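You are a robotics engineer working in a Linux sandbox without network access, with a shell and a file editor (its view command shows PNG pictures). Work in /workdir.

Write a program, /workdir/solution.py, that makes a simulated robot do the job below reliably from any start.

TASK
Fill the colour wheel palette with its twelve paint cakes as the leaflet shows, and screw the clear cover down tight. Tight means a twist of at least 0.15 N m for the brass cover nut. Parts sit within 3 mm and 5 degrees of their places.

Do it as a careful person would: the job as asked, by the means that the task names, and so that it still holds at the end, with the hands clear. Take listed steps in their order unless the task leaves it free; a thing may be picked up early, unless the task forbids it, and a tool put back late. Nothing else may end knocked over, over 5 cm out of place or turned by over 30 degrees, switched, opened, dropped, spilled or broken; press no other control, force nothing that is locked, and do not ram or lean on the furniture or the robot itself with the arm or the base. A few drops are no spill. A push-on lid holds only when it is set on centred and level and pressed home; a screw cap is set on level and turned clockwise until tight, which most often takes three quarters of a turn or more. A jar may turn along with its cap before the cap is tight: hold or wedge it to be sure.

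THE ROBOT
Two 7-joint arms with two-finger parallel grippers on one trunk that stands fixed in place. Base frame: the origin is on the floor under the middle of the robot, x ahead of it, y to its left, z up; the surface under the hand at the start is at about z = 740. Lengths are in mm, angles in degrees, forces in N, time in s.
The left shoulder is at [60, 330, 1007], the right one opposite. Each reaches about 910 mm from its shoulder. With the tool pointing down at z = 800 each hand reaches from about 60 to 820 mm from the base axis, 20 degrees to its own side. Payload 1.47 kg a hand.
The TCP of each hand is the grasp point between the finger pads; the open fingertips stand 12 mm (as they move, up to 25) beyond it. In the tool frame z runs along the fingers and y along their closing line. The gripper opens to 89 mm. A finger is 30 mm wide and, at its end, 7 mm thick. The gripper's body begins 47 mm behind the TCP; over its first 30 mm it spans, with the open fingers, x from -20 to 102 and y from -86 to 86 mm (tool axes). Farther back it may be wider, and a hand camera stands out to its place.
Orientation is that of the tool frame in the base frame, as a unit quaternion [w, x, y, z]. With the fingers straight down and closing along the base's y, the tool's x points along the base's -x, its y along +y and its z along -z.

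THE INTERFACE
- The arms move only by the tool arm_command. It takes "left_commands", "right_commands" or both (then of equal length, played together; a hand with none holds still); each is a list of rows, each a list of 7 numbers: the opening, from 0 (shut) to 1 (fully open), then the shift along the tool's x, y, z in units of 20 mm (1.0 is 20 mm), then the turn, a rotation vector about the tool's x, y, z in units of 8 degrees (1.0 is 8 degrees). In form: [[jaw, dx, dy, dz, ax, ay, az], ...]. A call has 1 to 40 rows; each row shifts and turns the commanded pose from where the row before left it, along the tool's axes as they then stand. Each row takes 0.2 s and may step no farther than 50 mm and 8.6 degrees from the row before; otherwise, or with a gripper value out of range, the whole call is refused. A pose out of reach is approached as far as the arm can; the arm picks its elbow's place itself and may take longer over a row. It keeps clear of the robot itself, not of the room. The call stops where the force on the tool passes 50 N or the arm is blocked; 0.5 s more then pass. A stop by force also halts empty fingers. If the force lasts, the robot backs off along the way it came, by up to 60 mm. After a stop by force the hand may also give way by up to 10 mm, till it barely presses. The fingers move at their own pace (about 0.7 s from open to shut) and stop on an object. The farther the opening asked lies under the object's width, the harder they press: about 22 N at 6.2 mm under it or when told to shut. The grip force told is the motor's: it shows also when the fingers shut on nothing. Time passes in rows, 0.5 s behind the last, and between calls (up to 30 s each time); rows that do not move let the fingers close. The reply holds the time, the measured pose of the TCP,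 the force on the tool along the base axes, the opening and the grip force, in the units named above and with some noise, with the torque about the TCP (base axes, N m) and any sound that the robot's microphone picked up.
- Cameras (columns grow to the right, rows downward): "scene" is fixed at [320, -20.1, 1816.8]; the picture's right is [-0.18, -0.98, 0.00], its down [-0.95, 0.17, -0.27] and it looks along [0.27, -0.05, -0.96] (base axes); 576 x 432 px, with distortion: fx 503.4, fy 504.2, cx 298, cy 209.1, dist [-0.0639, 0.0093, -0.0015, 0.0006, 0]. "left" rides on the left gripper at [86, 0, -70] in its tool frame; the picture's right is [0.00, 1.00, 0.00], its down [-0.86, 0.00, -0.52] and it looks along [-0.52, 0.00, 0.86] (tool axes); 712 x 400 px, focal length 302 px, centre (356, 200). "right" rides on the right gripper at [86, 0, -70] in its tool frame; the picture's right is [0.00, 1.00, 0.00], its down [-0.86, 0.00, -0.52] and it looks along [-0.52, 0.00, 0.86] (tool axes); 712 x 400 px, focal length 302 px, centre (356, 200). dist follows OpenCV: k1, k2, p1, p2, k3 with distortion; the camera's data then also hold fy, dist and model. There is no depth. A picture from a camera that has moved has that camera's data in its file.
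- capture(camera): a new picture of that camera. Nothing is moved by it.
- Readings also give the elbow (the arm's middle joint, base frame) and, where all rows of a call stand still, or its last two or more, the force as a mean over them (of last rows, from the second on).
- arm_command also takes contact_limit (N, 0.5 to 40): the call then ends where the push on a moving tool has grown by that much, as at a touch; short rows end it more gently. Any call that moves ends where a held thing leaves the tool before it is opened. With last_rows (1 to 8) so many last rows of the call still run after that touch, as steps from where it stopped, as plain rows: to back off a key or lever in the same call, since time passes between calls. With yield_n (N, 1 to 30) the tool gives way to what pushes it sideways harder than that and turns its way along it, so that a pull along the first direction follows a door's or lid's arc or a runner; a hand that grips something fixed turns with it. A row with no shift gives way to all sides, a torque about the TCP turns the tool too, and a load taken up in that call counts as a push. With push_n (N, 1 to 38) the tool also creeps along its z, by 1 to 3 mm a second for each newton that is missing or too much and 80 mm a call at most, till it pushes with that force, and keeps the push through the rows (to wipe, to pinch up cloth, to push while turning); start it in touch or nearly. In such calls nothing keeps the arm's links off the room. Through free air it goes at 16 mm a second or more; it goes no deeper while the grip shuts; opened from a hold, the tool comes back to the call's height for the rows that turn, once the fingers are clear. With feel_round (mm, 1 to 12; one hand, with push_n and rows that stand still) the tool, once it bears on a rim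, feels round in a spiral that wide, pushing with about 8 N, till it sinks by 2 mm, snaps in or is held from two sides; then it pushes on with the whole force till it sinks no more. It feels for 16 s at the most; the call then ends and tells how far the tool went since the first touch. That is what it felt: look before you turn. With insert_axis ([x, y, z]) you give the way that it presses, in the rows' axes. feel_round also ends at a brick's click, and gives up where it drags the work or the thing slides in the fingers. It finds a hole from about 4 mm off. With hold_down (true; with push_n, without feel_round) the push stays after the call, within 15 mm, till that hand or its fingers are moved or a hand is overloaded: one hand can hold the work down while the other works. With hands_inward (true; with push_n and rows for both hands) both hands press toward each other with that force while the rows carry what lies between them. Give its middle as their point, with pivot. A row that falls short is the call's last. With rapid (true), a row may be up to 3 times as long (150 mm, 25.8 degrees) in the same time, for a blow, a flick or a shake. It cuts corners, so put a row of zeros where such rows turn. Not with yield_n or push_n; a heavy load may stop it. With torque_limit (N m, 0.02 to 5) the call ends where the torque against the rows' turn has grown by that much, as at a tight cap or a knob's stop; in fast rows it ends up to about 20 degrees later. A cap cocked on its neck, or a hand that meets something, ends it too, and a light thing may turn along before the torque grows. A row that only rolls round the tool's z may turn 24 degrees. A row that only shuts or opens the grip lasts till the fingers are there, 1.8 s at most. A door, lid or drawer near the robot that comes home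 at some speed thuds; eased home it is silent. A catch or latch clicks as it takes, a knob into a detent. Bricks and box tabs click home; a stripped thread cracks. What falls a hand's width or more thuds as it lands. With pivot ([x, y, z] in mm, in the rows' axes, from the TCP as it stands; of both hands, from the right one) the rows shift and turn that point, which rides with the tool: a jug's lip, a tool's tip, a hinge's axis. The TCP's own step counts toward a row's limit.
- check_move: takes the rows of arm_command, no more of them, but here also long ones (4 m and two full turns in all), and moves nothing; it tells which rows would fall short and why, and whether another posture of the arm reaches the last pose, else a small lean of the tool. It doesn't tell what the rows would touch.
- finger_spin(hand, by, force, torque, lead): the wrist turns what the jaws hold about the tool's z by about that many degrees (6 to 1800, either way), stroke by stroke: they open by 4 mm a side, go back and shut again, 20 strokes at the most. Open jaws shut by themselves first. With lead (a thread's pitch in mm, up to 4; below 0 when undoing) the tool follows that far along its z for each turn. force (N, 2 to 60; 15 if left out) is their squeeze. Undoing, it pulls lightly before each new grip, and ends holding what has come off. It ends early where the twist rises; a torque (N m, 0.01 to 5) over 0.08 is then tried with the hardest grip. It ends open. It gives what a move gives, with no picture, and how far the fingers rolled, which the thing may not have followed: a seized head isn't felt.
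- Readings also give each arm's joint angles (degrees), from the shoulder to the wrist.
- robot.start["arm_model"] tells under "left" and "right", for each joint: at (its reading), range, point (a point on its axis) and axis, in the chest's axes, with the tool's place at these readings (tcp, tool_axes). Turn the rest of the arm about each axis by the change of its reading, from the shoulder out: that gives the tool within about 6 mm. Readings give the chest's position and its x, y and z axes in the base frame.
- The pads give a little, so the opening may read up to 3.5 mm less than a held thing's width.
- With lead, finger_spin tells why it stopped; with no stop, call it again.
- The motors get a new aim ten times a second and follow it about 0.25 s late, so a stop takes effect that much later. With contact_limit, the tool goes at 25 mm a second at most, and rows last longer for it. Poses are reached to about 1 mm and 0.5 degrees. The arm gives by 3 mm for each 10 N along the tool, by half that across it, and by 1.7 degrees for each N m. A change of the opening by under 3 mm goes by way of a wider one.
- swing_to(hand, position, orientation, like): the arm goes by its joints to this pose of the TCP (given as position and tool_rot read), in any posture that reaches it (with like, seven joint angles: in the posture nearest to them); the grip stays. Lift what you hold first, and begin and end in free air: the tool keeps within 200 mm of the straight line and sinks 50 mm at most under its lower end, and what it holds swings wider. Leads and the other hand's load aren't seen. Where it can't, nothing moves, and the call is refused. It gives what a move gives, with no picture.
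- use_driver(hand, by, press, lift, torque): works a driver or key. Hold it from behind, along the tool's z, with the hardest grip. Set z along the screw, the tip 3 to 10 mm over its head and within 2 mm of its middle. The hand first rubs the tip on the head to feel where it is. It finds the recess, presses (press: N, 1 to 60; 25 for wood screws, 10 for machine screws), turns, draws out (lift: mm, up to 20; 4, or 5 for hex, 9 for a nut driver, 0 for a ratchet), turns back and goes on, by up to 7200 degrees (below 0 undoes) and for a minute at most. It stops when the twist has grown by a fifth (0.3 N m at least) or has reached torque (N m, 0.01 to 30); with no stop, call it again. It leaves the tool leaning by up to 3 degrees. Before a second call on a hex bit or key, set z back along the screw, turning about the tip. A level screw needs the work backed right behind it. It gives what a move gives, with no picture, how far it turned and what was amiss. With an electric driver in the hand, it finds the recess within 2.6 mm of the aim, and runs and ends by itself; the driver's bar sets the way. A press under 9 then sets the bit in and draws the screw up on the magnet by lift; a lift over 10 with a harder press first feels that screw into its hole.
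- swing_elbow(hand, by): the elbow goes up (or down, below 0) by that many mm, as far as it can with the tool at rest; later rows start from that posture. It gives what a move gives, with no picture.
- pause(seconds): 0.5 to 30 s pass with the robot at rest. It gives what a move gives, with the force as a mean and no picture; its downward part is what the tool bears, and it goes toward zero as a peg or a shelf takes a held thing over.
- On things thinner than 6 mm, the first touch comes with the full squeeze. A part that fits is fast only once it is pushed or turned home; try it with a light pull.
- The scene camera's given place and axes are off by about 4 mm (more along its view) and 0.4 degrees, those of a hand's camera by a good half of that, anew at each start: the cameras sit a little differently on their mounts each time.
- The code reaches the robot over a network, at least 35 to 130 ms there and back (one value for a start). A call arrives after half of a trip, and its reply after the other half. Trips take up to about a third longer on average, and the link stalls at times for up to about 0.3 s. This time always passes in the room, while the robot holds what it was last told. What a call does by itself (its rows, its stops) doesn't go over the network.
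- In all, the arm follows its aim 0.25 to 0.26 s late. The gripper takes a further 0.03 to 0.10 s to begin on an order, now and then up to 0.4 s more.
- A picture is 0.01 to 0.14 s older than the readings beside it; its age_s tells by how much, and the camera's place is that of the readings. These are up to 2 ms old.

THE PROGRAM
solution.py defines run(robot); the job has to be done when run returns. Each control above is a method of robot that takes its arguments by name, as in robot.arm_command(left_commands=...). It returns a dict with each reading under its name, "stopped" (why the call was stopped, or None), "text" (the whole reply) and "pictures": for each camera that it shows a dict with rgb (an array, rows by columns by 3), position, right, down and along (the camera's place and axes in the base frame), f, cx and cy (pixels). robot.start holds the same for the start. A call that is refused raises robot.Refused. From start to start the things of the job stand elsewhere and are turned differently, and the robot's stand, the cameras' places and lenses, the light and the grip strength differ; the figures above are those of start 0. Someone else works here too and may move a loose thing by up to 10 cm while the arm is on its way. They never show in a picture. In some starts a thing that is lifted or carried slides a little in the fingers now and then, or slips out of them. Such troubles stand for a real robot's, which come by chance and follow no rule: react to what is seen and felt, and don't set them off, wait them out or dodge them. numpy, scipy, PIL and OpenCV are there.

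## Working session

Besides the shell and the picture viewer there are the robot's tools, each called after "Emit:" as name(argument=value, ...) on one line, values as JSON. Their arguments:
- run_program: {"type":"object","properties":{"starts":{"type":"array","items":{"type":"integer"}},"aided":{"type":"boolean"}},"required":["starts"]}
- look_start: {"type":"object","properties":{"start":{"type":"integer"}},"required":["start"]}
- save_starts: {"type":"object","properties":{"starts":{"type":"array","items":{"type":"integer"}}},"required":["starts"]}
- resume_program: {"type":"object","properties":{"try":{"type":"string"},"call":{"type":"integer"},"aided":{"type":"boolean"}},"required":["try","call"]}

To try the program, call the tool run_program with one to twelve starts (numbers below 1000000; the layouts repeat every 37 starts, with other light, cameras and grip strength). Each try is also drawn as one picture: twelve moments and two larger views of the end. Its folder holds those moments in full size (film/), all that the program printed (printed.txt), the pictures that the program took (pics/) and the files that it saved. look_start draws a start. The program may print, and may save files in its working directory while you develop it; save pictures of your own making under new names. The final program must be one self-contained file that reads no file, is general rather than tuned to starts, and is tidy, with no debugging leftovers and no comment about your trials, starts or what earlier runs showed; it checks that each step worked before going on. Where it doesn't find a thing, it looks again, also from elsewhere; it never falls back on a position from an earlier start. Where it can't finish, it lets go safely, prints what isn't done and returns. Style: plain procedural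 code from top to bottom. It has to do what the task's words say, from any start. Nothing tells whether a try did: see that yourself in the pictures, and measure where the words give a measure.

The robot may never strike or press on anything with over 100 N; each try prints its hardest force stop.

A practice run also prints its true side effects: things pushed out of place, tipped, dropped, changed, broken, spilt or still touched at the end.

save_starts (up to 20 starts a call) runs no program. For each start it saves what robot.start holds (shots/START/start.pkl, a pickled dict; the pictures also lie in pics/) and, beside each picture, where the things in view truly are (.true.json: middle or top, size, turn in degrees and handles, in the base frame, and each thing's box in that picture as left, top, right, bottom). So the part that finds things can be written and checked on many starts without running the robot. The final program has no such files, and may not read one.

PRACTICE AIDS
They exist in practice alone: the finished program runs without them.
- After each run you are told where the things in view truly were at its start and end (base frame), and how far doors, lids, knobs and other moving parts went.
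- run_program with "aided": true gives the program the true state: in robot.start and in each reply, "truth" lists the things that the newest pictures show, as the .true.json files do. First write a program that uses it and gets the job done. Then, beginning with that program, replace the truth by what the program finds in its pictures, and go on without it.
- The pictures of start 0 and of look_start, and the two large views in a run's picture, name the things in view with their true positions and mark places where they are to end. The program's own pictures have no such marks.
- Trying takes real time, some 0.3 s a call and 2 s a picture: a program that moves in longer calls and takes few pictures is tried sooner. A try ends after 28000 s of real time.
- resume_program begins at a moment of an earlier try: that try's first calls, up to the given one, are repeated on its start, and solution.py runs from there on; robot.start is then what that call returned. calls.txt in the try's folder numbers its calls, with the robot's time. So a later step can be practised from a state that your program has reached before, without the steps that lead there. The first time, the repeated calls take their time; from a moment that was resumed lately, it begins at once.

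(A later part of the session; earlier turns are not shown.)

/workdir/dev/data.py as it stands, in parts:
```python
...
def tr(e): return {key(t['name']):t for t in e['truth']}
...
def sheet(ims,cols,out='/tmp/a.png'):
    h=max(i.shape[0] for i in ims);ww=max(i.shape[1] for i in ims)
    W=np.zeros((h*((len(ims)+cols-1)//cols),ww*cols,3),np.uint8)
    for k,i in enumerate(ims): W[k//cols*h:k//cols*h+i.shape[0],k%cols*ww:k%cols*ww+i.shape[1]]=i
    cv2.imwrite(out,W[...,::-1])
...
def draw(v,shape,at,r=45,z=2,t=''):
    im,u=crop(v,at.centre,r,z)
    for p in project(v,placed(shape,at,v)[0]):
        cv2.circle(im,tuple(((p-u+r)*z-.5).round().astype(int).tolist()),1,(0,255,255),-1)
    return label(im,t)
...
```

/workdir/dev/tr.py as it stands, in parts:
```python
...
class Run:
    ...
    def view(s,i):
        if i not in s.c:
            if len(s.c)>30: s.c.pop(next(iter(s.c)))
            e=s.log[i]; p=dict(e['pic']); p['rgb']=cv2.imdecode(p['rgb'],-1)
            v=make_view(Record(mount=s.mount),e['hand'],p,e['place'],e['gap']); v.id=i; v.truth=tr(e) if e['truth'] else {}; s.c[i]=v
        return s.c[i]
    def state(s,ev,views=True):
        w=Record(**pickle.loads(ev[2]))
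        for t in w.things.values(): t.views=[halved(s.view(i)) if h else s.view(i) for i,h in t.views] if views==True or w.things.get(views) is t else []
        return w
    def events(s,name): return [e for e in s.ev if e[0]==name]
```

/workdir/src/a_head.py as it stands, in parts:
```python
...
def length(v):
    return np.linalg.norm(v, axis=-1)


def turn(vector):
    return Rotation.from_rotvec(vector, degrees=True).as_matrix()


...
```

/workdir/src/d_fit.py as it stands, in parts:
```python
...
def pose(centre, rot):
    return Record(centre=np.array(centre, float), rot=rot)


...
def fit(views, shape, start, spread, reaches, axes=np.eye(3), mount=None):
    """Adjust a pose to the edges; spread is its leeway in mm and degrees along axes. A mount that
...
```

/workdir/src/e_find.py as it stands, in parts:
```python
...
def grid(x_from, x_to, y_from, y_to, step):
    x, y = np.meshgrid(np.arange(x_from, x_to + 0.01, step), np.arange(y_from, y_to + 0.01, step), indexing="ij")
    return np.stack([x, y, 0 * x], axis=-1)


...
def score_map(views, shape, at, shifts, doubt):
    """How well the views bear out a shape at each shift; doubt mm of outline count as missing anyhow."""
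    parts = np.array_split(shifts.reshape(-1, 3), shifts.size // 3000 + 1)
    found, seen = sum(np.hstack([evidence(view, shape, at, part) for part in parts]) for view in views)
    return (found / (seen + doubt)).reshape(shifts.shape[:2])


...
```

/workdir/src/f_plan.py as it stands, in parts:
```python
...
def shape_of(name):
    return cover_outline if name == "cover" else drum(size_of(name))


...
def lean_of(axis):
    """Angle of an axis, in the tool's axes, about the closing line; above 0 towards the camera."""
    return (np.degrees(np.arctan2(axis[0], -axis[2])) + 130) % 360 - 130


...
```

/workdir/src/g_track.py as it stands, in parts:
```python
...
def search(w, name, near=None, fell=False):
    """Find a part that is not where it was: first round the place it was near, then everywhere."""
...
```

```bash
cd /workdir && cat dev/trace.py dev/sum.py dev/tr.py dev/data.py; ls runs; ls runs/014_start1 | head; nproc; free -g
```

```text
# ======== development tracing ========
import pickle as _pk, time as _tm, traceback as _tb
np.set_printoptions(precision=1,suppress=True,linewidth=200)
_L=[];_T={};_D=[0];_W=[None]
def _key(n): return n.split()[0] if 'cake' in n else 'nut' if 'nut' in n else 'cover' if 'cover' in n else 'palette' if 'palette' in n else 'board' if 'board' in n else 'leaflet'
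_OUT=[]
def _p(*a):
    w=_W[0]; _OUT.append('%6.1f c%d '%(w.reply['clock'] if w else 0,_N[0])+' '*_D[0]+' '.join(str(x) for x in a))
_N=[0]
class _R:
    def __init__(s,r): s.r=r; s.start=r.start; s.Refused=r.Refused
    def __getattr__(s,n):
        f=getattr(s.r,n)
        def g(**k):
            _N[0]+=1; r=f(**k)
            for t in r.get('truth') or []: _T[_key(t['name'])]=t
            if n=='capture': _L.append(dict(pic={a:(cv2.imencode('.png',np.asarray(b))[1] if a=='rgb' else b) for a,b in r['pictures'][k['camera']].items()},hand=k['camera'],truth=r.get('truth'),place=measured(_W[0],k['camera'])[0],gap=gap(_W[0],k['camera']),call=_N[0]))
            elif n=='finger_spin' or 'feel_round' in k or (r.get('stopped') and 'as much as was asked' not in r['stopped']):
                h=k.get('hand') or ('left' if 'left_commands' in k else 'right')
                _p('!',n,{a:b for a,b in k.items() if 'commands' not in a and a not in('like','orientation','insert_axis')},np.array(r[h+'_position']),r[h+'_finger_gap'],r.get('fingers rolled',''),(r.get('stopped') or '')[:110])
            elif n=='swing_to': _p('swing',k['hand'],np.array(r[k['hand']+'_joint angles']).round())
            for l in r.get('text','').split('\n'):
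                if 'sound' in l or 'microphone' in l or 'heard' in l: _p('!!',l[:120])
            return r
        return g
_look=look
def look(w,hand):
    v=_look(w,hand); v.id=len(_L)-1; return v
def _tr(n):
    t=_T.get(n); return '' if t is None else 'true %s t%d'%(np.array(t['centre']),t['tilt'])
def _ps(at): return '%s t%.0f>%.0f'%(at.centre,angle_between(at.rot[:,2],UP),compass(at.rot[:,2]))+(' s%.2f'%at.score if hasattr(at,'score') else '')
def _state(w):
    d={k:v for k,v in vars(w).items() if k not in('robot','reply','things')}
    d['things']={n:Record(**{**vars(t),'views':[(v.id,v.f<200) for v in getattr(t,'views',[])]}) for n,t in w.things.items()}
    return _pk.dumps(d)
_EV=[];_F=[None]
_fit=fit
def fit(*a,**k):
    r=_fit(*a,**k); _F[0]=r; return r
def _wrap(name,after=None,before=None,keep=False):
    f=globals()[name]
    def g(w,*a,**k):
        _W[0]=w
        if before: _p(name,before(w,*a))
        if keep: _EV.append((name,[x.id if hasattr(x,'id') else [v.id for v in x] if isinstance(x,list) and x and hasattr(x[0],'id') else None if isinstance(x,list) else x for x in a],_state(w)))
        _D[0]+=1;t=_tm.process_time()
        try: r=f(w,*a,**k)
        finally: _D[0]-=1
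        s=after(w,r,*a) if after else None
        if s is not None: _p(name,s,'[%.0fs]'%(_tm.process_time()-t) if _tm.process_time()-t>3 else '')
        return r
    globals()[name]=g
def _g(g): return None if g is None else '%s %s h%.0f t%.0f cost%.0f %s'%(g.hand,g.place.round(),compass(g.rot[:,0]),angle_between(g.rot[:,2],-UP),g.cost,getattr(g,'final',''))
_wrap('set_up',lambda w,r:'%s %s\n'%(w.mount,w.leaflet)+'\n'.join('     %s %s %s'%(n,_ps(t),_tr(n)) for n,t in w.things.items()))
_wrap('measure_palette',lambda w,r,*a:'%s %s yaw %.1f sup %.2f %s'%(r,_ps(w.palette),compass(w.palette.rot[:,0]),_F[0].support,_tr('palette')))
_wrap('palette_stands',lambda w,r,v:'#%d %s %s yaw %.1f sup %.2f'%(v.id,r,_F[0].centre,compass(_F[0].rot[:,0]),_F[0].support),keep=True)
_wrap('search_palette',before=lambda w:'')
_wrap('plan_slide',lambda w,r:str(r))
_wrap('bring_home',before=lambda w,n:'===== '+n)
_wrap('search',lambda w,r,n,*a:'-> %s %s'%(_ps(w.things[n]),_tr(n)),lambda w,n,*a:'%s %s from #%d'%(n,a,len(_L)),keep=True)
_wrap('plan_grasp',lambda w,r,*a:str(_g(r)) if len(a)==1 or r is None else None)
_wrap('plan_set_down',lambda w,r,*a:str(_g(r)))
_wrap('inspect',lambda w,r,n,v:'#%d %s %s %s'%(v.id,r,_ps(w.things[n] if r else _F[0]),_tr(n)),keep=True)
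def _th(w,n,v):
    t=_T.get(n); return '' if t is None else 'true %s t%d'%((np.array(t['centre'])-v.place)@v.rot,t['tilt'])
_wrap('in_hand',lambda w,r,n,v:'#%d -> %s lean %.1f sup %.2f %s'%(v.id,w.held.centre,lean_of(w.held.rot[:,2]),_F[0].support,_th(w,n,v)),keep=True)
_wrap('take',lambda w,r,n:'%s gap %.1f held %s lean %.0f'%(r,gap(w,r),w.held.centre,lean_of(w.held.rot[:,2])) if r else 'None')
_wrap('travel',lambda w,r,h,goal,*a:None if r else 'FAILED %s %s at %s J%s'%(h,goal.round(),measured(w,h)[0].round(),np.round(w.reply[h+'_joint angles'])))
_wrap('put_in',lambda w,r,n:'%s %s'%(r,(measured(w,'right')[0]+measured(w,'right')[1]@w.held.centre-seat_of(w,n).centre)))
_wrap('set_down',lambda w,r,*a:str(r))
_wrap('sits',lambda w,r,n,*a:'%s off %s tilt %.1f sup %.2f %s'%(r,_F[0].centre-seat_of(w,n).centre,angle_between(_F[0].rot[:,2],w.palette.rot[:,2]),_F[0].support,_tr(n)),keep=True)
_run=run
def run(robot):
    try: _run(_R(robot))
    except Exception: _OUT.append(_tb.format_exc()); print(_OUT[-1][-600:])
    finally:
        print('calls',_N[0],'pics',len(_L),'cpu %.0f'%_tm.process_time())
        open('trace.txt','w').write('\n'.join(_OUT)+'\n'); _pk.dump(dict(log=_L,events=_EV),open('trace.pkl','wb'))
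import sys,glob,re
# condensed view of traces: only the unusual
for pat in sys.argv[1:]:
  for d in sorted(glob.glob(f'/workdir/runs/{pat}*')):
    try: L=open(d+'/trace.txt').read().split('\n')
    except Exception: print(d,'no trace'); continue
    print('##',d.split('/')[-1],open(d+'/printed.txt').read().replace('\n',' | ')[-200:],'feel',sum('feel_round' in l for l in L),'setdown',sum('plan_set_down' in l for l in L))
    cur='';held=None;num=lambda s:[float(x) for x in re.findall(r'-?\d+\.?\d*',s)]
    for l in L:
        t=re.sub(r' +',' ',l).strip().replace('stopped in row','row')
        if '=====' in t: cur=t.split()[-1]; continue
        show=any(k in t for k in ('False','None','FAILED','search','!!','Error','Traceback','File ')) and not re.search(r'cost\d+ False|plan_slide None',t)
        if '! ' in t and 'feel_round' not in t and not('finger_spin' in t and (t.endswith('720.0') or 'twist' in t)): show=True
        if 'feel_round' in t and 'it sank' not in t: show=True
        if 'plan_slide [' in t: show=True
        m=re.search(r'cost(\d+)',t)
        if m and int(m.group(1))>65: show=True
        if ' take ' in t and 'held' in t: held=num(t.split('held')[1])
        if 'in_hand' in t and held:
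            h=num(t.split('->')[1]); 
            if abs(h[0]-held[0])+abs(h[2]-held[2])>1.6 or abs(h[3]-held[3])>3 or h[4]<.5: show=True; t+=' was %s'%held
            held=h[:4]
        if 'inspect' in t and 'true' in t and 'True' in t:
            a=num(t.split('True')[1].split('true')[0]); b=num(t.split('true')[1])
            if max(abs(a[k]-b[k]) for k in range(3))>2 or abs(a[3]-b[3])>7 or a[5]<.48: show=True
        if 'sits' in t and 'true' in t and num(t.split('true')[1])[3]>5: show=True
        if re.match(r'[a-z]+ \[',t) and 'true' in t:
            a=num(t.split('true')[0]); b=num(t.split('true')[1])
            if max(abs(a[k]-b[k]) for k in range(3))>4 or abs(a[3]-b[3])>15: show=True
        if show: print('  ',cur,t[:210])
exec(open('/workdir/dev/data.py').read())
class Run:
    def __init__(s,d):
        s.dir=glob.glob(f'/workdir/runs/{d}*')[0]; D=pickle.load(open(s.dir+'/trace.pkl','rb')); s.log=D['log']; s.ev=D['events']; s.c={}
        s.mount=pickle.loads(s.ev[-1][2])['mount']
    def view(s,i):
        if i not in s.c:
            if len(s.c)>30: s.c.pop(next(iter(s.c)))
            e=s.log[i]; p=dict(e['pic']); p['rgb']=cv2.imdecode(p['rgb'],-1)
            v=make_view(Record(mount=s.mount),e['hand'],p,e['place'],e['gap']); v.id=i; v.truth=tr(e) if e['truth'] else {}; s.c[i]=v
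        return s.c[i]
    def state(s,ev,views=True):
        w=Record(**pickle.loads(ev[2]))
        for t in w.things.values(): t.views=[halved(s.view(i)) if h else s.view(i) for i,h in t.views] if views==True or w.things.get(views) is t else []
        return w
    def events(s,name): return [e for e in s.ev if e[0]==name]
import pickle,glob,sys,time,numpy as np,cv2
np.set_printoptions(precision=2,suppress=True,linewidth=170)
for f in sorted(glob.glob('/workdir/src/[a-h]*.py')): exec(compile(open(f).read(),f,'exec'))
RUNS={int(p.split('start')[1].split('/')[0]):p for p in sorted(glob.glob('/workdir/runs/01[013]_start*/log.pkl'))}
def key(n): return n.split()[0] if 'cake' in n else 'nut' if 'nut' in n else 'cover' if 'cover' in n else 'palette' if 'palette' in n else 'board' if 'board' in n else 'leaflet'
def tr(e): return {key(t['name']):t for t in e['truth']}
def load(s):
    d=pickle.load(open(RUNS[s],'rb'))
    w=Record(mount={h:np.zeros(6) for h in OTHER},things={},seated=[],failed=[])
    V=[]
    for e in d['log']:
        v=make_view(w,e['hand'],e['pic'],e['place'],e['gap']); v.tag=e['tag']; v.truth=tr(e); V.append(v)
    T={}
    for v in V[::-1]: T.update(v.truth)
    return w,V,T
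def crop(v,p,r=45,z=3,img=None):
    u=project(v,np.array(p,float))
    im=cv2.getRectSubPix((v.rgb if img is None else img).astype(np.uint8),(2*r,2*r),(float(u[0]),float(u[1])))
    return cv2.resize(im,None,fx=z,fy=z,interpolation=cv2.INTER_CUBIC),u
def sheet(ims,cols,out='/tmp/a.png'):
    h=max(i.shape[0] for i in ims);ww=max(i.shape[1] for i in ims)
    W=np.zeros((h*((len(ims)+cols-1)//cols),ww*cols,3),np.uint8)
    for k,i in enumerate(ims): W[k//cols*h:k//cols*h+i.shape[0],k%cols*ww:k%cols*ww+i.shape[1]]=i
    cv2.imwrite(out,W[...,::-1])
def label(im,t): cv2.putText(im,t,(2,12),0,.42,(255,0,255),1); return im
def ready(s):
    import os
    w,V,T=load(s); f=f'/tmp/ready{s}.pkl'
    if not os.path.exists(f):
        S=V[:8]; find_board(w,S); p=find_palette(w,S,(300,800,-450,200)); w.palette=p
        w.things['cover']=find_cover(w,S,(350,800,-620,-100))
        C=[v for v in V if v.tag=='calib' and v.hand=='right']
        w.palette=fit(C,palette_outline(range(12)),p,[5,5,3,2,2,3],(9,7,5,3,2,1.5,1.5),mount=w.mount['right'])
        for v in V: mount_camera(v,w.mount[v.hand])
        w.board=fit(S[3:],board_outline,w.board,[5,5,.01,.01,.01,1],(5,3,2)); sp=w.board.support
        b=w.board
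        C=[v for v in V if v.tag=='calib' and v.hand=='left']; m=w.mount['left']
        fit(C[:1]+S[:3],palette_outline(range(12)),w.palette,[.01]*6,(9,7,5,3,2,1.5,1.5),mount=m)
        print(s,(w.board.centre-T['board']['centre'])[:2],(w.palette.centre+22.6*w.palette.rot[:,2]-T['palette']['centre']),(w.things['cover'].centre-T['cover']['centre']),m,end=' ')
        pickle.dump(w,open(f,'wb'))
    w=pickle.load(open(f,'rb'))
    for v in V: mount_camera(v,w.mount[v.hand])
    return w,V,T
def draw(v,shape,at,r=45,z=2,t=''):
    im,u=crop(v,at.centre,r,z)
    for p in project(v,placed(shape,at,v)[0]):
        cv2.circle(im,tuple(((p-u+r)*z-.5).round().astype(int).tolist()),1,(0,255,255),-1)
    return label(im,t)
def drums(s):
    import os
    w,V,T=ready(s); f=f'/tmp/drums{s}.pkl'; S=V[:8]
    if not os.path.exists(f):
        find_leaflet(w,S); t=time.time(); D=find_drums(w,S,w.board.centre,900,False); print(s,len(D),round(time.time()-t,1),end=' ')
        names=[n for n in T if n in CAKES+['nut']]; P=np.array([T[n]['centre'] for n in names]); o={}
        for at in D:
            d=length(P[:,:2]-at.centre[:2]);k=d.argmin(); at.views=None
            o[names[k] if d[k]<12 else f'x{len(o)}']=at
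        print(np.sort([a.score for n,a in o.items() if n[0]!='x'])[:2],np.sort([a.score for n,a in o.items() if n[0]=='x'])[-1:],sum(n[0]!='x' for n in o),[n for n,a in o.items() if n in T and abs(angle_between(a.rot[:,2],UP)-T[n]['tilt'])>15])
        pickle.dump((w.leaflet,o),open(f,'wb'))
    w.leaflet,o=pickle.load(open(f,'rb'))
    w.things.update({n:at for n,at in o.items() if n[0]!='x'})
    return w,V,T,o
def wrap(a): return (a+180.)%360-180
002_start1
004_start0
005_start0
006_start0
007_start0
008_start0
009_start0
010_start1
010_start25
011_start1
011_start11
011_start14
011_start18
011_start29
011_start30
011_start33
011_start4
011_start8
011_start9
012_start29
013_start0
014_start1
014_start14
014_start4
014_start9
calls.txt
film
film.png
pics
printed.txt
solution.py
trace.pkl
trace.txt
2
               total        used        free      shared  buff/cache   available
Mem:               3           0           3           0           0           3
Swap:              0           0           0
```

View /workdir/start0/pics/000_scene.png

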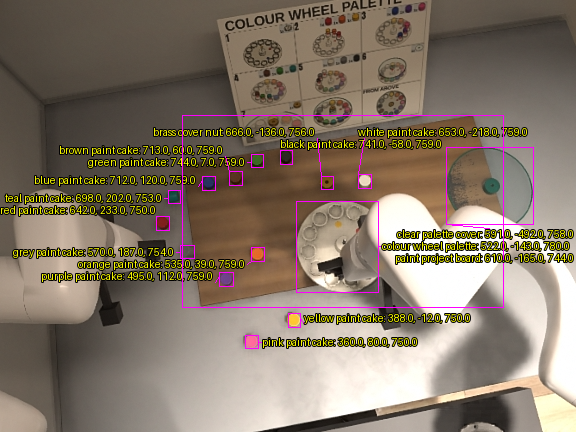

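```bash
cd /workdir && python - <<'E'
import re
s=open('dev/sum.py').read()
s=s.replace("""not re.search(r'cost\\d+ False|plan_slide None',t)""","""not re.search(r'cost\\d+ False|plan_slide None|set_down None',t)""")
s=s.replace(" or h[4]<.5:",":")
s=s.replace("if show: print('  ',cur,t[:210])","if show: print(' ',cur,t.split(' ',1)[1][:int(os.environ.get('W',150))])")
s=s.replace("import sys,glob,re","import sys,glob,re,os")
open('dev/sum.py','w').write(s)
E
python dev/sum.py 014_start9 | head -40; grep -n "FAILED\|blocked" -B3 runs/014_start14/trace.txt | cut -c1-220 | head -30
```

```text
## 014_start9 Done. | calls 520 pics 81 cpu 73 |  feel 2 setdown 7
   c50 plan_slide [36. 0. 0.]
  teal c283 ! arm_command {} [415.2 250.5 979.1] 66.7 row 15 (left hand): the arm was blocked (forearm on something outside); the commanded pose is now t
  grey c439 in_hand #70 -> [-0.8 0. 27.9] lean -4.4 sup 0.46 true [ 0.3 0.4 25.8] t0 was [0.4, 0.0, 26.1, -0.0]
66- 271.6 c167   inspect #27 True [538.4   0.3 758.9] t0>165 s0.73 true [538.   0. 759.] t0 
67- 271.6 c167  set_down None 
68- 271.6 c167   plan_grasp right [538.   0. 784.] h30 t0 cost0 True 
69: 271.6 c168     ! arm_command {} [368.  246.8 969.5] 66.8  stopped in row 10 (left hand): the arm was blocked; the commanded pose is now the measured one
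```

```bash
cd /workdir && python dev/sum.py 014_start1/ 014_start14 014_start4 | cut -c1-170 | head -40; python dev/sum.py 014_start1 | head -60 | cut -c1-160; sed -n 1,3p runs/014_start9/calls.txt | cut -c1-300; sed -n 280,285p runs/014_start9/calls.txt | cut -c1-300
```

```text
/workdir/runs/014_start1/calls.txt no trace
/workdir/runs/014_start1/film no trace
/workdir/runs/014_start1/film.png no trace
/workdir/runs/014_start1/pics no trace
/workdir/runs/014_start1/printed.txt no trace
/workdir/runs/014_start1/solution.py no trace
/workdir/runs/014_start1/trace.pkl no trace
/workdir/runs/014_start1/trace.txt no trace
## 014_start14 Done. | calls 535 pics 76 cpu 70 |  feel 4 setdown 7
  yellow c66 in_hand #14 -> [-4.8 -0.2 20.3] lean 82.6 sup 0.39 true [-4.4 -0.1 18.8] t90 was [-3.5, -0.0, 18.9, 82.0]
  red c168 ! arm_command {} [368. 246.8 969.5] 66.8 row 10 (left hand): the arm was blocked; the commanded pose is now the measured one
  grey c406 in_hand #59 -> [-1.1 0.1 25.7] lean -4.1 sup 0.41 true [-0.8 -0.5 24.4] t1 was [-0.4, -0.0, 25.0, 0.0]
  nut c494 put_in False [-128.5 -165.5 -3.8]
  nut c526 ! finger_spin {'hand': 'right', 'by': 30, 'torque': 0.22, 'lead': 1.0} [ 568.5 -154.9 829. ] 41.7 30.0
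## 014_start4 Done. | calls 652 pics 96 cpu 98 |  feel 3 setdown 11
   c54 plan_slide [-28. -12. 0.]
  teal c336 in_hand #52 -> [-4.5 -0.2 18.6] lean 83.1 sup 0.32 true [-4.3 0.2 17.8] t90 was [-3.3, -0.0, 17.6, 82.0]
  black c461 put_in False [179.4 106.6 36.5]
  grey c510 in_hand #76 -> [-4.8 -0.2 25. ] lean 37.8 sup 0.47 true [-4.6 -0.5 23.6] t0 was [-3.7, -0.0, 23.9, 40.0]
  grey c523 inspect #78 False [ 495.8 -144.4 750. ] t0>-11 s0.10 true [440. -60. 750.] t0
  grey c523 search grey (array([ 495.6, -141.6, 750. ]),) from #79
  grey c529 search -> [440.6 -61.3 750. ] t0>0 s0.60 true [440. -60. 750.] t0 [3s]
  grey c529 take None [4s]
  white c584 in_hand #88 -> [-0.1 -0. 26.6] lean -1.4 sup 0.51 true [ 1.3 0.4 25.7] t1 was [0.4, -0.0, 25.5, 0.0]
## 014_start1 Done. | calls 664 pics 97 cpu 96 |  feel 17 setdown 10
  orange c93 plan_grasp left [795. 143. 775.] h2 t16 cost74 False
  pink c205 put_in False [-3.2 -1. 14.1]
  purple c261 ! arm_command {'push_n': 5, 'feel_round': 3} [311.7 -57.5 784.4] 25.5
  purple c265 palette_stands #39 False [381.9 -88.9 753.9] yaw -87.4 sup 0.23
  purple c265 search_palette
  purple c284 ! arm_command {'push_n': 5, 'feel_round': 3} [310.4 -66.4 784.4] 25.5
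  purple c288 palette_stands #43 False [380.5 -92.1 754.1] yaw -85.4 sup 0.16
  purple c288 search_palette
  purple c304 put_in False [-4.1 -3.6 14.7] [6s]
  purple c325 in_hand #50 -> [ 1.4 0.1 25.2] lean -0.5 sup 0.40 true [ 1.5 0. 25.7] t3 was [0.3, -0.0, 26.3, 0.0]
  black c512 in_hand #77 -> [-0.1 0.1 27.2] lean -0.9 sup 0.38 true [-0. 0.4 27.8] t3 was [0.1, -0.0, 25.3, -0.0]
  grey c536 put_in False [-20.5 177.7 39. ]
  white c591 ! arm_command {} [343.5 291.2 986.3] 66.8 row 9 (left hand): the arm was blocked (forearm on something outside); the commanded pose is now th
  cover c618 inspect #91 True [ 638.3 -382.9 760.1] t0>-142 s0.81 true [ 638. -383. 758.] t0
  nut c647 in_hand #95 -> [-0.9 0.1 25.5] lean -0.5 sup 0.30 true [ 0. -0.2 25.5] t5 was [0.0, -0.0, 22.7, -0.0]
## 014_start14 Done. | calls 535 pics 76 cpu 70 |  feel 4 setdown 7
  yellow c66 in_hand #14 -> [-4.8 -0.2 20.3] lean 82.6 sup 0.39 true [-4.4 -0.1 18.8] t90 was [-3.5, -0.0, 18.9, 82.0]
  red c168 ! arm_command {} [368. 246.8 969.5] 66.8 row 10 (left hand): the arm was blocked; the commanded pose is now the measured one
  grey c406 in_hand #59 -> [-1.1 0.1 25.7] lean -4.1 sup 0.41 true [-0.8 -0.5 24.4] t1 was [-0.4, -0.0, 25.0, 0.0]
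  nut c494 put_in False [-128.5 -165.5 -3.8]
  nut c526 ! finger_spin {'hand': 'right', 'by': 30, 'torque': 0.22, 'lead': 1.0} [ 568.5 -154.9 829. ] 41.7 30.0
1 3.2 s swing_to
2 4.2 s arm_command
3 8.4 s swing_to
280 422.9 s arm_command
281 424.0 s pause
282 424.0 s capture
283 428.9 s arm_command
284 429.6 s arm_command
285 430.8 s swing_to
```

```bash
cd /workdir && cat > dev/ih.py <<'E'
exec(open('/workdir/dev/tr.py').read())
out=[];ims=[]
for d in sys.argv[1:]:
    R=Run(d)
    for ev in R.events('in_hand'):
        w=R.state(ev,False); name=ev[1][0]; view=R.view(ev[1][1])
        shape, slides = shape_of(name), grid(-8, 8, -6, 12, 1.0)[..., [0, 2, 1]]
        last = pose(view.place + view.rot @ w.held.centre, view.rot @ w.held.rot)
        st = fit([view], shape, last, [0.5, 0.2, 0.4, 0.2, 1.0, 0.01], (3, 2, 1.5), view.rot)
        c=[]
        for swivel in (0, -5, 5, -10, 10, -16, 16):
            start = pose(last.centre, turn(swivel * view.rot[:, 1]) @ last.rot)
            scores = score_map([view], shape, start, slides @ view.rot.T, 25) - 0.008 * length(slides)
            start.centre += view.rot @ slides.reshape(-1, 3)[scores.argmax()]
            at = fit([view], shape, start, [2, 0.2, 3, 0.2, 3, 0.01], (5, 3, 2, 1.5), view.rot)
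            at.raw=at.support
            at.support -= 0.001 * abs(swivel) + 0.006 * length(at.centre - last.centre); c.append(at)
        b=max(c,key=lambda p:p.support)
        out.append((b.support-st.support,d,name,view.id,st.support,(st.centre-last.centre)@view.rot,(b.centre-last.centre)@view.rot,lean_of(b.rot[:,2]@view.rot)-lean_of(w.held.rot[:,2])))
        if b.support-st.support>0.06: ims+= [draw(view,shape,st,60,2,f'{name} stay {st.support:.2f}'),draw(view,shape,b,60,2,f'{b.raw:.2f}')]
out.sort(key=lambda o:-o[0])
for o in out[:14]: print('%.2f %s %s #%d stay %.2f %s slid %s %.1f'%o)
print(len(out),np.percentile([o[4] for o in out],[0,5,25,50,90]))
sheet(ims[:20],4)
E
python dev/ih.py 013_start0 014_start1/../014_start1 014_start14 014_start4 014_start9
```

```text
0.18 013_start0 nut #89 stay 0.49 [-0.29 -0.11 -0.29] slid [ 2.22 -0.09 -2.77] -2.9
0.16 014_start4 black #70 stay 0.68 [-0.06  0.03  0.15] slid [-0.75  0.01  0.87] -2.0
0.14 014_start4 grey #76 stay 0.57 [-0.3  -0.09 -0.04] slid [-1.1  -0.16  1.06] -2.4
0.11 013_start0 nut #100 stay 0.71 [-0.29 -0.13 -0.49] slid [ 0.4  -0.16 -1.39] 0.9
0.09 014_start9 grey #70 stay 0.68 [0.   0.11 0.05] slid [-1.24  0.03  1.76] -4.3
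0.07 014_start4 teal #52 stay 0.68 [-0.19 -0.16  0.02] slid [-1.28 -0.21  0.97] 0.9
0.06 014_start1/../014_start1 yellow #14 stay 0.75 [-0.11 -0.15  0.22] slid [-1.25 -0.17  1.35] 0.2
0.06 014_start14 yellow #14 stay 0.75 [-0.11 -0.15  0.22] slid [-1.25 -0.17  1.35] 0.2
0.06 014_start1/../014_start1 grey #59 stay 0.68 [-0.18  0.12  0.05] slid [-0.7   0.13  0.65] -4.3
0.06 014_start14 grey #59 stay 0.68 [-0.18  0.12  0.05] slid [-0.7   0.13  0.65] -4.3
0.06 014_start4 white #88 stay 0.74 [ 0.15 -0.    0.01] slid [-0.52 -0.02  1.07] -1.6
0.06 013_start0 white #71 stay 0.70 [-0.24 -0.06  0.02] slid [-0.5  -0.05  0.28] -0.9
0.05 013_start0 grey #68 stay 0.65 [-0.29 -0.08  0.04] slid [-1.48 -0.06  1.52] -0.4
0.05 014_start4 orange #25 stay 0.65 [-0.9  -0.1  -0.46] slid [-1.19 -0.18 -0.45] -3.6
112 [0.49 0.65 0.71 0.78 0.83]
```

View /tmp/a.png

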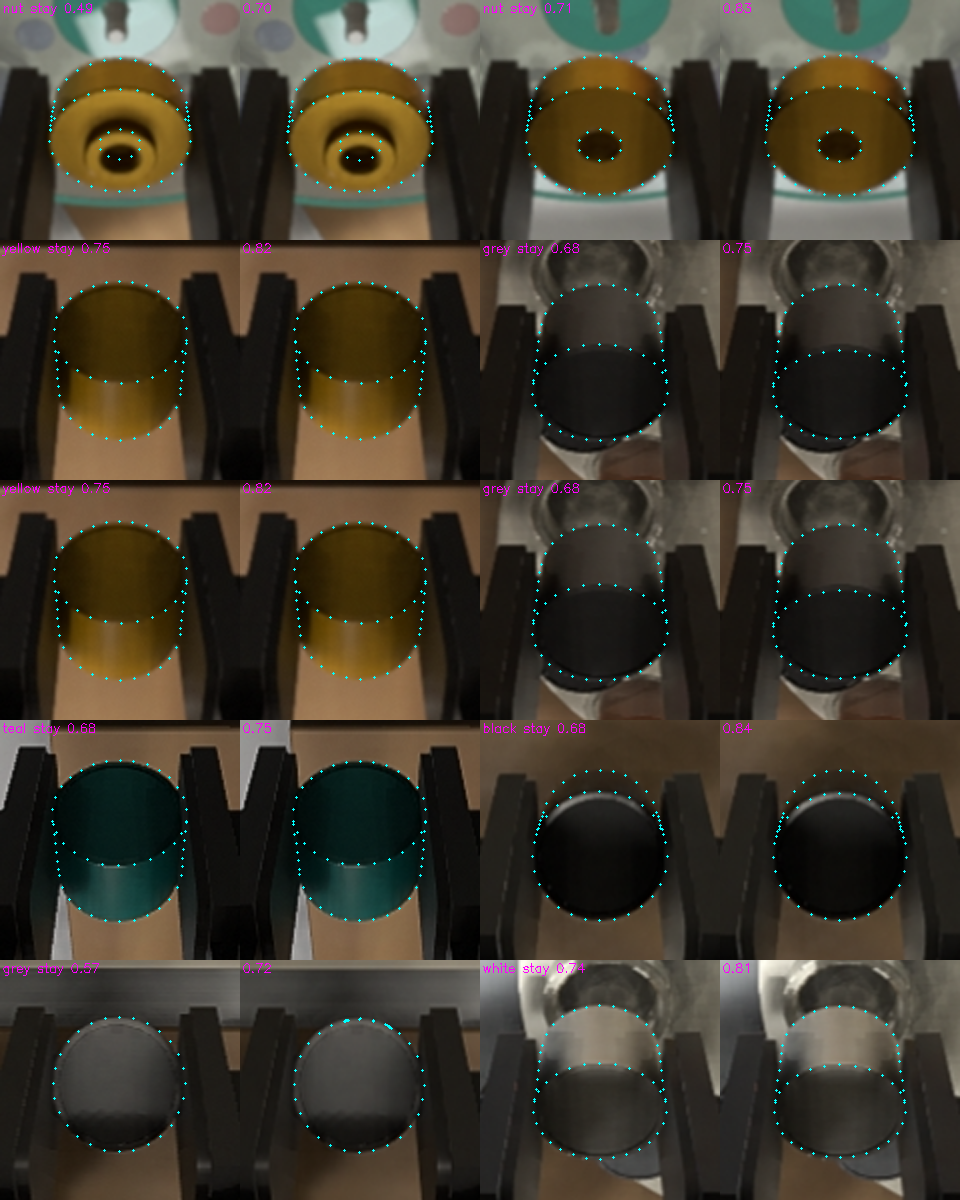

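```bash
cd /workdir && sed -n '/===== nut/,$p' runs/013_start0/trace.txt | cut -c1-200 | head -70
```

```text
 778.9 c531 bring_home ===== nut
 778.9 c531   plan_grasp right [ 667. -137.  778.] h20 t0 cost0 True 
 782.5 c534   inspect #76 True [ 666.1 -135.8  755.9] t0>-162 s0.71 true [ 666. -136.  756.] t0 
 788.3 c538  take right gap 28.2 held [-0.9 -0.  21.8] lean -0 
 791.9 c541   in_hand #77 -> [-5.2  0.  25.9] lean 1.8 sup 0.65 true [-1.2 -0.1 21.8] t1 
 791.9 c541   palette_stands #77 True [ 521.8 -144.4  757. ] yaw 1.6 sup 0.62 
 800.7 c550  put_in True [0.6 0.3 7.8] 
 800.7 c551  ! finger_spin {'hand': 'right', 'by': 1800, 'torque': 0.07, 'lead': 1.0} [ 526.4 -141.8  837.4] 0.0 160.0 the grip shut on nothing
 820.1 c552  ! finger_spin {'hand': 'right', 'by': 30, 'torque': 0.22, 'lead': 1.0} [ 526.4 -141.8  837.4] 0.0 0.0 the jaws are shut, and hold nothing
 826.7 c557  palette_stands #78 True [ 521.6 -144.3  757. ] yaw 1.7 sup 0.77 
 826.7 c557  sits False off [ 0.6 -0.1 -0.4] tilt 0.6 sup 0.13 true [ 569. -113.  789.] t178 
 826.7 c557  search_palette 
 836.4 c565     swing right [ 13.   4.   6. 121.  -0.  54. 127.]
 847.9 c573     swing right [ 12.   6.   8. 120.  -1.  55. -84.]
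 860.2 c579   measure_palette True [ 521.4 -144.4  757. ] t0>64 yaw 1.6 sup 0.71 true [ 521. -145.  780.] t0 
 860.2 c579  search nut (array([ 521.5, -144.2,  805.4]), True) from #85
 861.5 c581    swing right [ 15. -12.   1. 136.   0.  56.  23.]
 870.1 c587  search -> [ 568.4 -112.8  785.5] t0>0 s0.59 true [ 569. -113.  789.] t178 [8s]
 870.1 c587   plan_grasp right [ 568. -113.  809.] h20 t0 cost16 True 
 883.4 c590   inspect #87 True [ 567.6 -113.5  783. ] t1>-89 s0.63 true [ 569. -113.  789.] t178 
 883.4 c590  take None 
 883.4 c590   plan_grasp right [ 568. -114.  810.] h80 t1 cost31 True 
 886.0 c592    swing right [ 21.  18.   2. 103.  -0.  59. -57.]
 890.2 c595   inspect #88 True [ 568.2 -114.1  783.2] t2>53 s0.67 true [ 569. -113.  789.] t178 
 897.1 c600  take right gap 28.0 held [-1.2  0.  27.4] lean 0 
 899.9 c603   in_hand #89 -> [-5.2 -0.  31. ] lean 0.6 sup 0.53 true [ 0.3  0.2 21.2] t179 
 899.9 c603   palette_stands #89 True [ 521.  -144.4  757. ] yaw 1.6 sup 0.58 
 903.7 c606  put_in True [-0.1  0.8  4.1] 
 903.7 c607  ! finger_spin {'hand': 'right', 'by': 1800, 'torque': 0.07, 'lead': 1.0} [ 521.7 -138.1  836.6] 0.0 240.0 the grip shut on nothing
 924.5 c608  ! finger_spin {'hand': 'right', 'by': 30, 'torque': 0.22, 'lead': 1.0} [ 521.7 -138.1  836.6] 0.0 0.0 the jaws are shut, and hold nothing
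 931.4 c613  palette_stands #90 True [ 521.6 -144.1  757. ] yaw 1.6 sup 0.74 
 931.4 c613  sits False off [ 0.4  0.4 -0.9] tilt 0.4 sup 0.14 true [524. -80. 789.] t2 
 931.4 c613  search_palette 
 940.3 c621     swing right [ 25.   4.  -6. 122.   0.  54. 126.]
 951.8 c629     swing right [ 17.   6.   3. 120.  -0.  54. -84.]
 963.4 c635   measure_palette True [ 521.6 -144.4  756.9] t0>98 yaw 1.6 sup 0.67 true [ 521. -145.  780.] t0 
 963.4 c635  search nut (array([ 521.6, -144.2,  805.3]), True) from #97
 965.3 c637    swing right [ 13. -12.   3. 136.   1.  56.  23.]
 974.8 c643  search -> [522.9 -78.8 789. ] t0>0 s0.59 true [524. -80. 789.] t2 [12s]
 974.8 c643   plan_grasp right [523. -79. 812.] h30 t0 cost12 True 
 989.9 c645    swing right [ 27.  14.   1. 109.  -0.  57.  -2.]
 993.9 c648   inspect #99 True [522.7 -79.9 786.8] t1>21 s0.69 true [524. -80. 789.] t2 
1000.3 c652  take right gap 27.9 held [ 1.1 -0.  23. ] lean -0 
1003.1 c655   in_hand #100 -> [-0.7 -0.1 24.3] lean 1.1 sup 0.73 true [ 1.7 -0.6 20.6] t2 
1003.1 c655   palette_stands #100 True [ 521.5 -144.4  756.9] yaw 1.6 sup 0.57 
1011.0 c663  put_in True [ 0.8 -0.4  9.4] 
1011.0 c664  ! finger_spin {'hand': 'right', 'by': 1800, 'torque': 0.07, 'lead': 1.0} [ 520.6 -144.5  836.6] 41.5 1060.0 
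1072.3 c665  ! finger_spin {'hand': 'right', 'by': 900, 'torque': 0.07, 'lead': 1.0} [ 519.7 -144.3  834.1] 41.5 900.0 
1132.0 c666  ! finger_spin {'hand': 'right', 'by': 720, 'torque': 0.07, 'lead': 1.0} [ 520.2 -143.8  833.4] 41.5 364.0 the twist at the wrist rose to the torque asked for
1175.3 c667  ! finger_spin {'hand': 'right', 'by': 30, 'torque': 0.22, 'lead': 1.0} [ 520.2 -143.8  833.6] 41.8 11.0 the twist at the wrist rose to the torque asked for
1192.3 c672  palette_stands #101 True [ 520.7 -143.5  756.9] yaw 1.6 sup 0.71 
1192.3 c672  sits True off [-0.8 -0.2 -1.1] tilt 0.2 sup 0.87 true [ 521. -144.  806.] t0 
```

```bash
cd /workdir && for d in runs/014_*; do echo $d; sed -n '/===== nut/,$p' $d/trace.txt | grep "palette_stands\|finger_spin\|feel" | sed "s/'hand': 'right', //; s/, 'lead': 1.0//" | cut -c1-150; done; sed -n '/===== purple/,/===== blue/p' runs/014_start1/trace.txt | grep -v swing | cut -c1-170
```

```text
runs/014_start1
1005.4 c647   palette_stands #95 True [ 377.6 -101.   754. ] yaw -80.9 sup 0.54 
1009.2 c651   ! arm_command {'push_n': 5, 'feel_round': 3} [ 372.8 -100.9  833.2] 27.6  stopped in row 3 (right hand): it sank and bears again, or is 
1014.5 c652  ! finger_spin {'by': 720, 'torque': 0.07} [ 372.7 -100.9  830.6] 41.4 720.0 
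1063.4 c653  ! finger_spin {'by': 720, 'torque': 0.07} [ 372.3 -101.   828. ] 41.4 720.0 
1113.2 c654  ! finger_spin {'by': 720, 'torque': 0.07} [ 372.4 -101.   825.8] 41.4 720.0 
1162.5 c655  ! finger_spin {'by': 720, 'torque': 0.07} [ 372.5 -101.   825.9] 41.4 2.0 the twist at the wrist rose to the torque asked for
1174.3 c656  ! finger_spin {'by': 30, 'torque': 0.22} [ 371.9 -101.2  826. ] 41.4 11.0 the twist at the wrist rose to the torque asked for
1190.4 c661  palette_stands #96 True [ 376.4 -101.   753.9] yaw -81.2 sup 0.59 
runs/014_start14
 745.4 c515   palette_stands #74 True [ 568.9 -155.3  757. ] yaw -0.3 sup 0.58 
 753.0 c523  ! finger_spin {'by': 720, 'torque': 0.07} [ 568.6 -155.4  832.2] 41.7 720.0 
 792.8 c524  ! finger_spin {'by': 720, 'torque': 0.07} [ 568.7 -155.2  830.6] 41.7 720.0 
 841.3 c525  ! finger_spin {'by': 720, 'torque': 0.07} [ 568.4 -154.6  829.1] 41.7 675.0 the twist at the wrist rose to the torque asked for
 897.8 c526  ! finger_spin {'by': 30, 'torque': 0.22} [ 568.5 -154.9  829. ] 41.7 30.0 
 903.6 c527  ! finger_spin {'by': 30, 'torque': 0.22} [ 568.7 -154.7  829.1] 41.7 2.0 the twist at the wrist rose to the torque asked for
 919.4 c532  palette_stands #75 True [ 568.7 -155.   757. ] yaw -0.7 sup 0.55 
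runs/014_start4
 942.5 c632   palette_stands #94 True [627.7 -63.  757.4] yaw 178.9 sup 0.54 
 949.9 c640  ! finger_spin {'by': 720, 'torque': 0.07} [627.6 -62.9 832.7] 41.6 720.0 
 998.8 c641  ! finger_spin {'by': 720, 'torque': 0.07} [626.9 -63.2 830.9] 41.6 720.0 
1047.9 c642  ! finger_spin {'by': 720, 'torque': 0.07} [626.7 -63.  828.1] 41.6 720.0 
1097.4 c643  ! finger_spin {'by': 720, 'torque': 0.07} [626.7 -63.  828.2] 41.6 2.0 the twist at the wrist rose to the torque asked for
1108.7 c644  ! finger_spin {'by': 30, 'torque': 0.22} [626.6 -62.9 828.2] 41.6 11.0 the twist at the wrist rose to the torque asked for
1125.8 c649  palette_stands #95 True [627.5 -63.  757.4] yaw 178.8 sup 0.58 
runs/014_start9
 725.6 c499   palette_stands #79 True [ 495.7 -213.9  756.9] yaw 96.4 sup 0.57 
 733.6 c508  ! finger_spin {'by': 720, 'torque': 0.07} [ 494.6 -213.1  832.7] 41.6 720.0 
 781.5 c509  ! finger_spin {'by': 720, 'torque': 0.07} [ 495.1 -212.9  831.4] 41.6 720.0 
 830.8 c510  ! finger_spin {'by': 720, 'torque': 0.07} [ 494.6 -212.7  829.6] 41.6 720.0 
 881.4 c511  ! finger_spin {'by': 720, 'torque': 0.07} [ 494.5 -212.6  829.7] 41.6 2.0 the twist at the wrist rose to the torque asked for
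 892.8 c512  ! finger_spin {'by': 30, 'torque': 0.22} [ 494.3 -212.4  829.7] 41.6 11.0 the twist at the wrist rose to the torque asked for
 908.8 c517  palette_stands #80 True [ 494.5 -212.3  756.9] yaw 96.8 sup 0.56 
 395.0 c240 bring_home ===== purple
 395.0 c240   plan_grasp right [597. 160. 778.] h48 t8 cost26 False 
 401.7 c245   inspect #37 True [597.6 160.4 759. ] t0>-143 s0.70 true [598. 161. 759.] t0 
 407.3 c249  take right gap 25.5 held [-0.5 -0.  19.4] lean 8 
 414.8 c252   in_hand #38 -> [-0.4  0.1 19.2] lean 8.0 sup 0.42 true [ 0.1  0.4 19.8] t3 
 414.8 c252   palette_stands #38 True [383.2 -87.5 754. ] yaw -87.8 sup 0.55 
 422.5 c261   ! arm_command {'push_n': 5, 'feel_round': 3} [311.7 -57.5 784.4] 25.5  
 441.9 c265   in_hand #39 -> [-0.2  0.1 19. ] lean 7.9 sup 0.36 true [ 0.2 -0.4 19. ] t3 
 441.9 c265   palette_stands #39 False [381.9 -88.9 753.9] yaw -87.4 sup 0.23 
 441.9 c265   search_palette 
 457.9 c274   in_hand #42 -> [-0.   0.1 18.9] lean 7.8 sup 0.47 true [ 0.2 -0.2 19.4] t3 
 457.9 c274   palette_stands #42 True [381.3 -91.1 754.2] yaw -85.2 sup 0.54 
 466.5 c284   ! arm_command {'push_n': 5, 'feel_round': 3} [310.4 -66.4 784.4] 25.5  
 483.2 c288   in_hand #43 -> [ 0.1  0.2 18.8] lean 7.7 sup 0.39 true [ 0.4  0.5 19.8] t3 
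 483.2 c288   palette_stands #43 False [380.5 -92.1 754.1] yaw -85.4 sup 0.16 
 483.2 c288   search_palette 
 499.2 c297   in_hand #46 -> [ 0.2  0.2 18.7] lean 7.7 sup 0.41 true [-0.2 -0.1 19.4] t2 
 499.2 c297   palette_stands #46 True [380.6 -98.1 754.2] yaw -81.5 sup 0.52 
 504.6 c303   ! arm_command {'push_n': 5, 'feel_round': 3} [305.6 -71.3 784.2] 25.5  stopped in row 3 (right hand): it sank and bears again, or is held from two sides; th
 514.3 c304  put_in False [-4.1 -3.6 14.7] [6s]
 515.3 c306   in_hand #47 -> [ 0.2  0.2 18.7] lean 7.8 sup 0.44 true [ 0.9 -0.5 19.4] t4 
 515.3 c306   plan_set_down right [ 524. -137.  777.] h-75 t8 cost9  
 527.9 c313   inspect #48 True [ 524.6 -139.5  759. ] t0>130 s0.72 true [ 525. -140.  759.] t0 
 527.9 c313  set_down None 
 527.9 c313   plan_grasp right [ 525. -140.  784.] h20 t0 cost0 True 
 534.8 c318   inspect #49 True [ 524.2 -140.3  759. ] t0>34 s0.70 true [ 525. -140.  759.] t0 
 540.2 c322  take right gap 26.2 held [ 0.3 -0.  26.3] lean 0 
 545.5 c325   in_hand #50 -> [ 1.4  0.1 25.2] lean -0.5 sup 0.40 true [ 1.5  0.  25.7] t3 
 545.5 c325   palette_stands #50 True [378.8 -99.2 754.1] yaw -80.5 sup 0.40 
 552.5 c333   ! arm_command {'push_n': 5, 'feel_round': 3} [306.3 -76.  786. ] 26.2  stopped in row 3 (right hand): it sank and bears again, or is held from two sides; th
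 555.5 c333  put_in True [-0.1 -1.7  0.1] 
 559.7 c338  palette_stands #51 True [378.7 -99.4 754.1] yaw -80.1 sup 0.60 
 559.7 c338  sits True off [ 0.4 -0.1  0.6] tilt 1.6 sup 0.68 true [308. -74. 760.] t3 
 559.7 c338 bring_home ===== blue
```

```bash
cd /workdir && cat > dev/pi.py <<'E'
import sys,glob,re,numpy as np
for pat in sys.argv[1:]:
  for d in sorted(glob.glob(f'/workdir/runs/{pat}')):
    o=[];f=0
    for l in open(d+'/trace.txt'):
        if '=====' in l: cur=l.split()[-1];f=0
        if 'feel_round' in l: f+=1
        if 'put_in True' in l:
            v=[float(x) for x in re.findall(r'-?\d+\.?\d*',l.split('True')[1])][:3]
            o.append('%s%s(%.1f %.1f %.1f)'%(cur[:3],'*'*f,*v))
    print(d.split('/')[-1],' '.join(o))
E
python dev/pi.py '014_*'; grep -A1 "^.*set_up" runs/014_start1/trace.txt | head -3 | cut -c1-250;  sed -n '/===== teal/,/===== brown/p' runs/014_start1/trace.txt | grep -v swing | cut -c1-170
```

```text
014_start1 yel*(-0.7 -0.3 0.1) ora*(-0.1 -1.0 0.2) red*(-0.4 -0.5 -0.4) pin****(-0.3 -0.1 -0.0) pur****(-0.1 -1.7 0.1) blu*(-0.1 -0.7 -0.4) tea(0.1 -0.2 -0.4) gre(-0.4 0.2 -0.8) bro*(-0.3 0.1 -0.7) bla*(-2.1 0.8 -0.3) gre*(-0.2 -2.4 -0.4) whi*(-0.2 -0.8 0.1) cov(0.2 -0.0 1.1) nut*(-1.4 -0.4 5.4)
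014_start14 yel(-0.0 0.1 0.3) ora(-0.7 0.1 0.1) red(0.9 -0.5 0.3) pin*(0.1 -0.9 0.1) pur*(-0.3 0.4 0.3) blu(0.0 0.3 0.6) tea(-0.3 0.0 0.6) gre(0.4 0.1 0.3) bro(-0.1 -0.6 0.3) bla*(-1.5 -0.7 0.4) gre*(-0.5 0.1 0.3) whi(-0.4 0.2 0.4) cov(-0.2 0.7 1.1) nut(-0.2 -0.1 6.8)
014_start4 yel(-0.7 -0.6 0.6) ora(-1.0 -0.3 0.7) red(-0.1 -0.2 0.4) pin(-0.3 0.3 0.2) pur(-0.2 0.5 0.2) blu(0.2 0.0 -0.0) tea(0.1 0.8 0.0) gre*(-0.8 1.1 0.1) bro(0.2 -0.4 0.1) bla*(-2.0 -0.6 0.3) gre(-0.2 -0.4 0.1) whi*(-0.1 -0.7 -0.7) cov(-0.2 0.4 1.8) nut(-0.5 -0.3 6.3)
014_start9 yel(0.0 -0.3 0.7) ora(0.2 0.2 0.7) red(-0.2 -0.2 0.2) pin(-0.3 0.2 0.6) pur(0.4 -0.3 0.5) blu(-0.3 0.0 0.5) tea(0.0 0.2 0.6) gre(0.4 0.2 0.5) bro(-0.5 0.5 0.5) bla*(-0.1 -2.1 0.6) gre*(-0.8 -1.3 -0.4) whi(0.5 0.1 0.6) cov(1.0 0.2 1.4) nut(-0.2 0.5 6.5)
  73.0 c50 set_up {'left': array([ 0.1,  0.7,  0.9, -0.1,  0.1, -0. ]), 'right': array([ 0.1,  0.1,  0.9,  0.1, -0.1,  0. ])} [ 793.9 -112.8  744. ]
     cover [ 637.6 -381.5  759.1] t2>102 true [ 638. -383.  758.] t0
 585.3 c357 bring_home ===== teal
 585.3 c357   plan_grasp left [599. 223. 784.] h-10 t0 cost26 False 
 592.4 c361   inspect #55 True [597.9 223.5 759.1] t0>180 s0.75 true [598. 223. 759.] t0 
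 598.0 c365  take left gap 26.2 held [ 1.4 -0.  25. ] lean -0 
 599.0 c367   in_hand #56 -> [ 1.5 -0.1 24.9] lean -0.1 sup 0.38 true [ 2.1  0.1 25. ] t1 
 599.0 c367   plan_set_down left [494.  55. 784.] h-15 t0 cost8  
 609.5 c374   inspect #57 True [496.1  54.  759.1] t0>-170 s0.74 true [496.  54. 759.] t0 
 609.5 c374  set_down None 
 609.5 c374   plan_grasp right [496.  54. 784.] h40 t0 cost0 True 
 617.7 c378   inspect #58 True [495.7  53.2 759. ] t0>-157 s0.72 true [496.  54. 759.] t0 
 624.0 c382  take right gap 26.1 held [-0.4  0.  25.8] lean -0 
 627.7 c385   in_hand #59 -> [-0.4  0.1 25.5] lean -0.2 sup 0.27 true [-0.3  0.2 25.9] t3 
 627.7 c385   palette_stands #59 True [378.4 -99.4 754.1] yaw -80.1 sup 0.58 
 632.2 c388  put_in True [ 0.1 -0.2 -0.4] 
 636.5 c393  palette_stands #60 True [378.7 -99.5 754.1] yaw -80.0 sup 0.58 
 636.5 c393  sits True off [ 0.2  0.1 -0.7] tilt 0.8 sup 0.66 true [365. -25. 763.] t3 
 636.5 c393 bring_home ===== green
 636.5 c393   plan_grasp left [656. 107. 784.] h-20 t0 cost26 False 
 644.8 c397   inspect #61 True [654.6 106.5 759. ] t0>-173 s0.73 true [655. 106. 759.] t0 
 652.5 c403  take left gap 26.1 held [-0.1 -0.  25.4] lean -0 
 653.5 c405   in_hand #62 -> [ 0.1 -0.1 25.3] lean -0.3 sup 0.46 true [ 0.5 -0.2 25.7] t0 
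 653.5 c405   plan_set_down left [495.  -5. 784.] h-15 t0 cost7  
 664.2 c412   inspect #63 True [493.9  -2.4 759. ] t0>93 s0.74 true [494.  -3. 759.] t0 
 664.2 c412  set_down None 
 664.2 c412   plan_grasp right [494.  -2. 784.] h40 t0 cost0 True 
 671.4 c416   inspect #64 True [493.8  -3.4 759. ] t0>-145 s0.72 true [494.  -3. 759.] t0 
 676.9 c420  take right gap 26.0 held [ 0.5  0.  25.5] lean -0 
 680.6 c423   in_hand #65 -> [ 0.5  0.1 25.2] lean -0.1 sup 0.31 true [ 1.3 -0.  25.4] t3 
 680.6 c423   palette_stands #65 True [378.4 -99.7 754.1] yaw -80.2 sup 0.61 
 688.6 c431  put_in True [-0.4  0.2 -0.8] 
 692.9 c436  palette_stands #66 True [378.5 -99.4 754.1] yaw -80.2 sup 0.60 
 692.9 c436  sits True off [ 0.3 -0.3 -0.2] tilt 1.8 sup 0.68 true [404. -29. 765.] t3 
 692.9 c436 bring_home ===== brown
```

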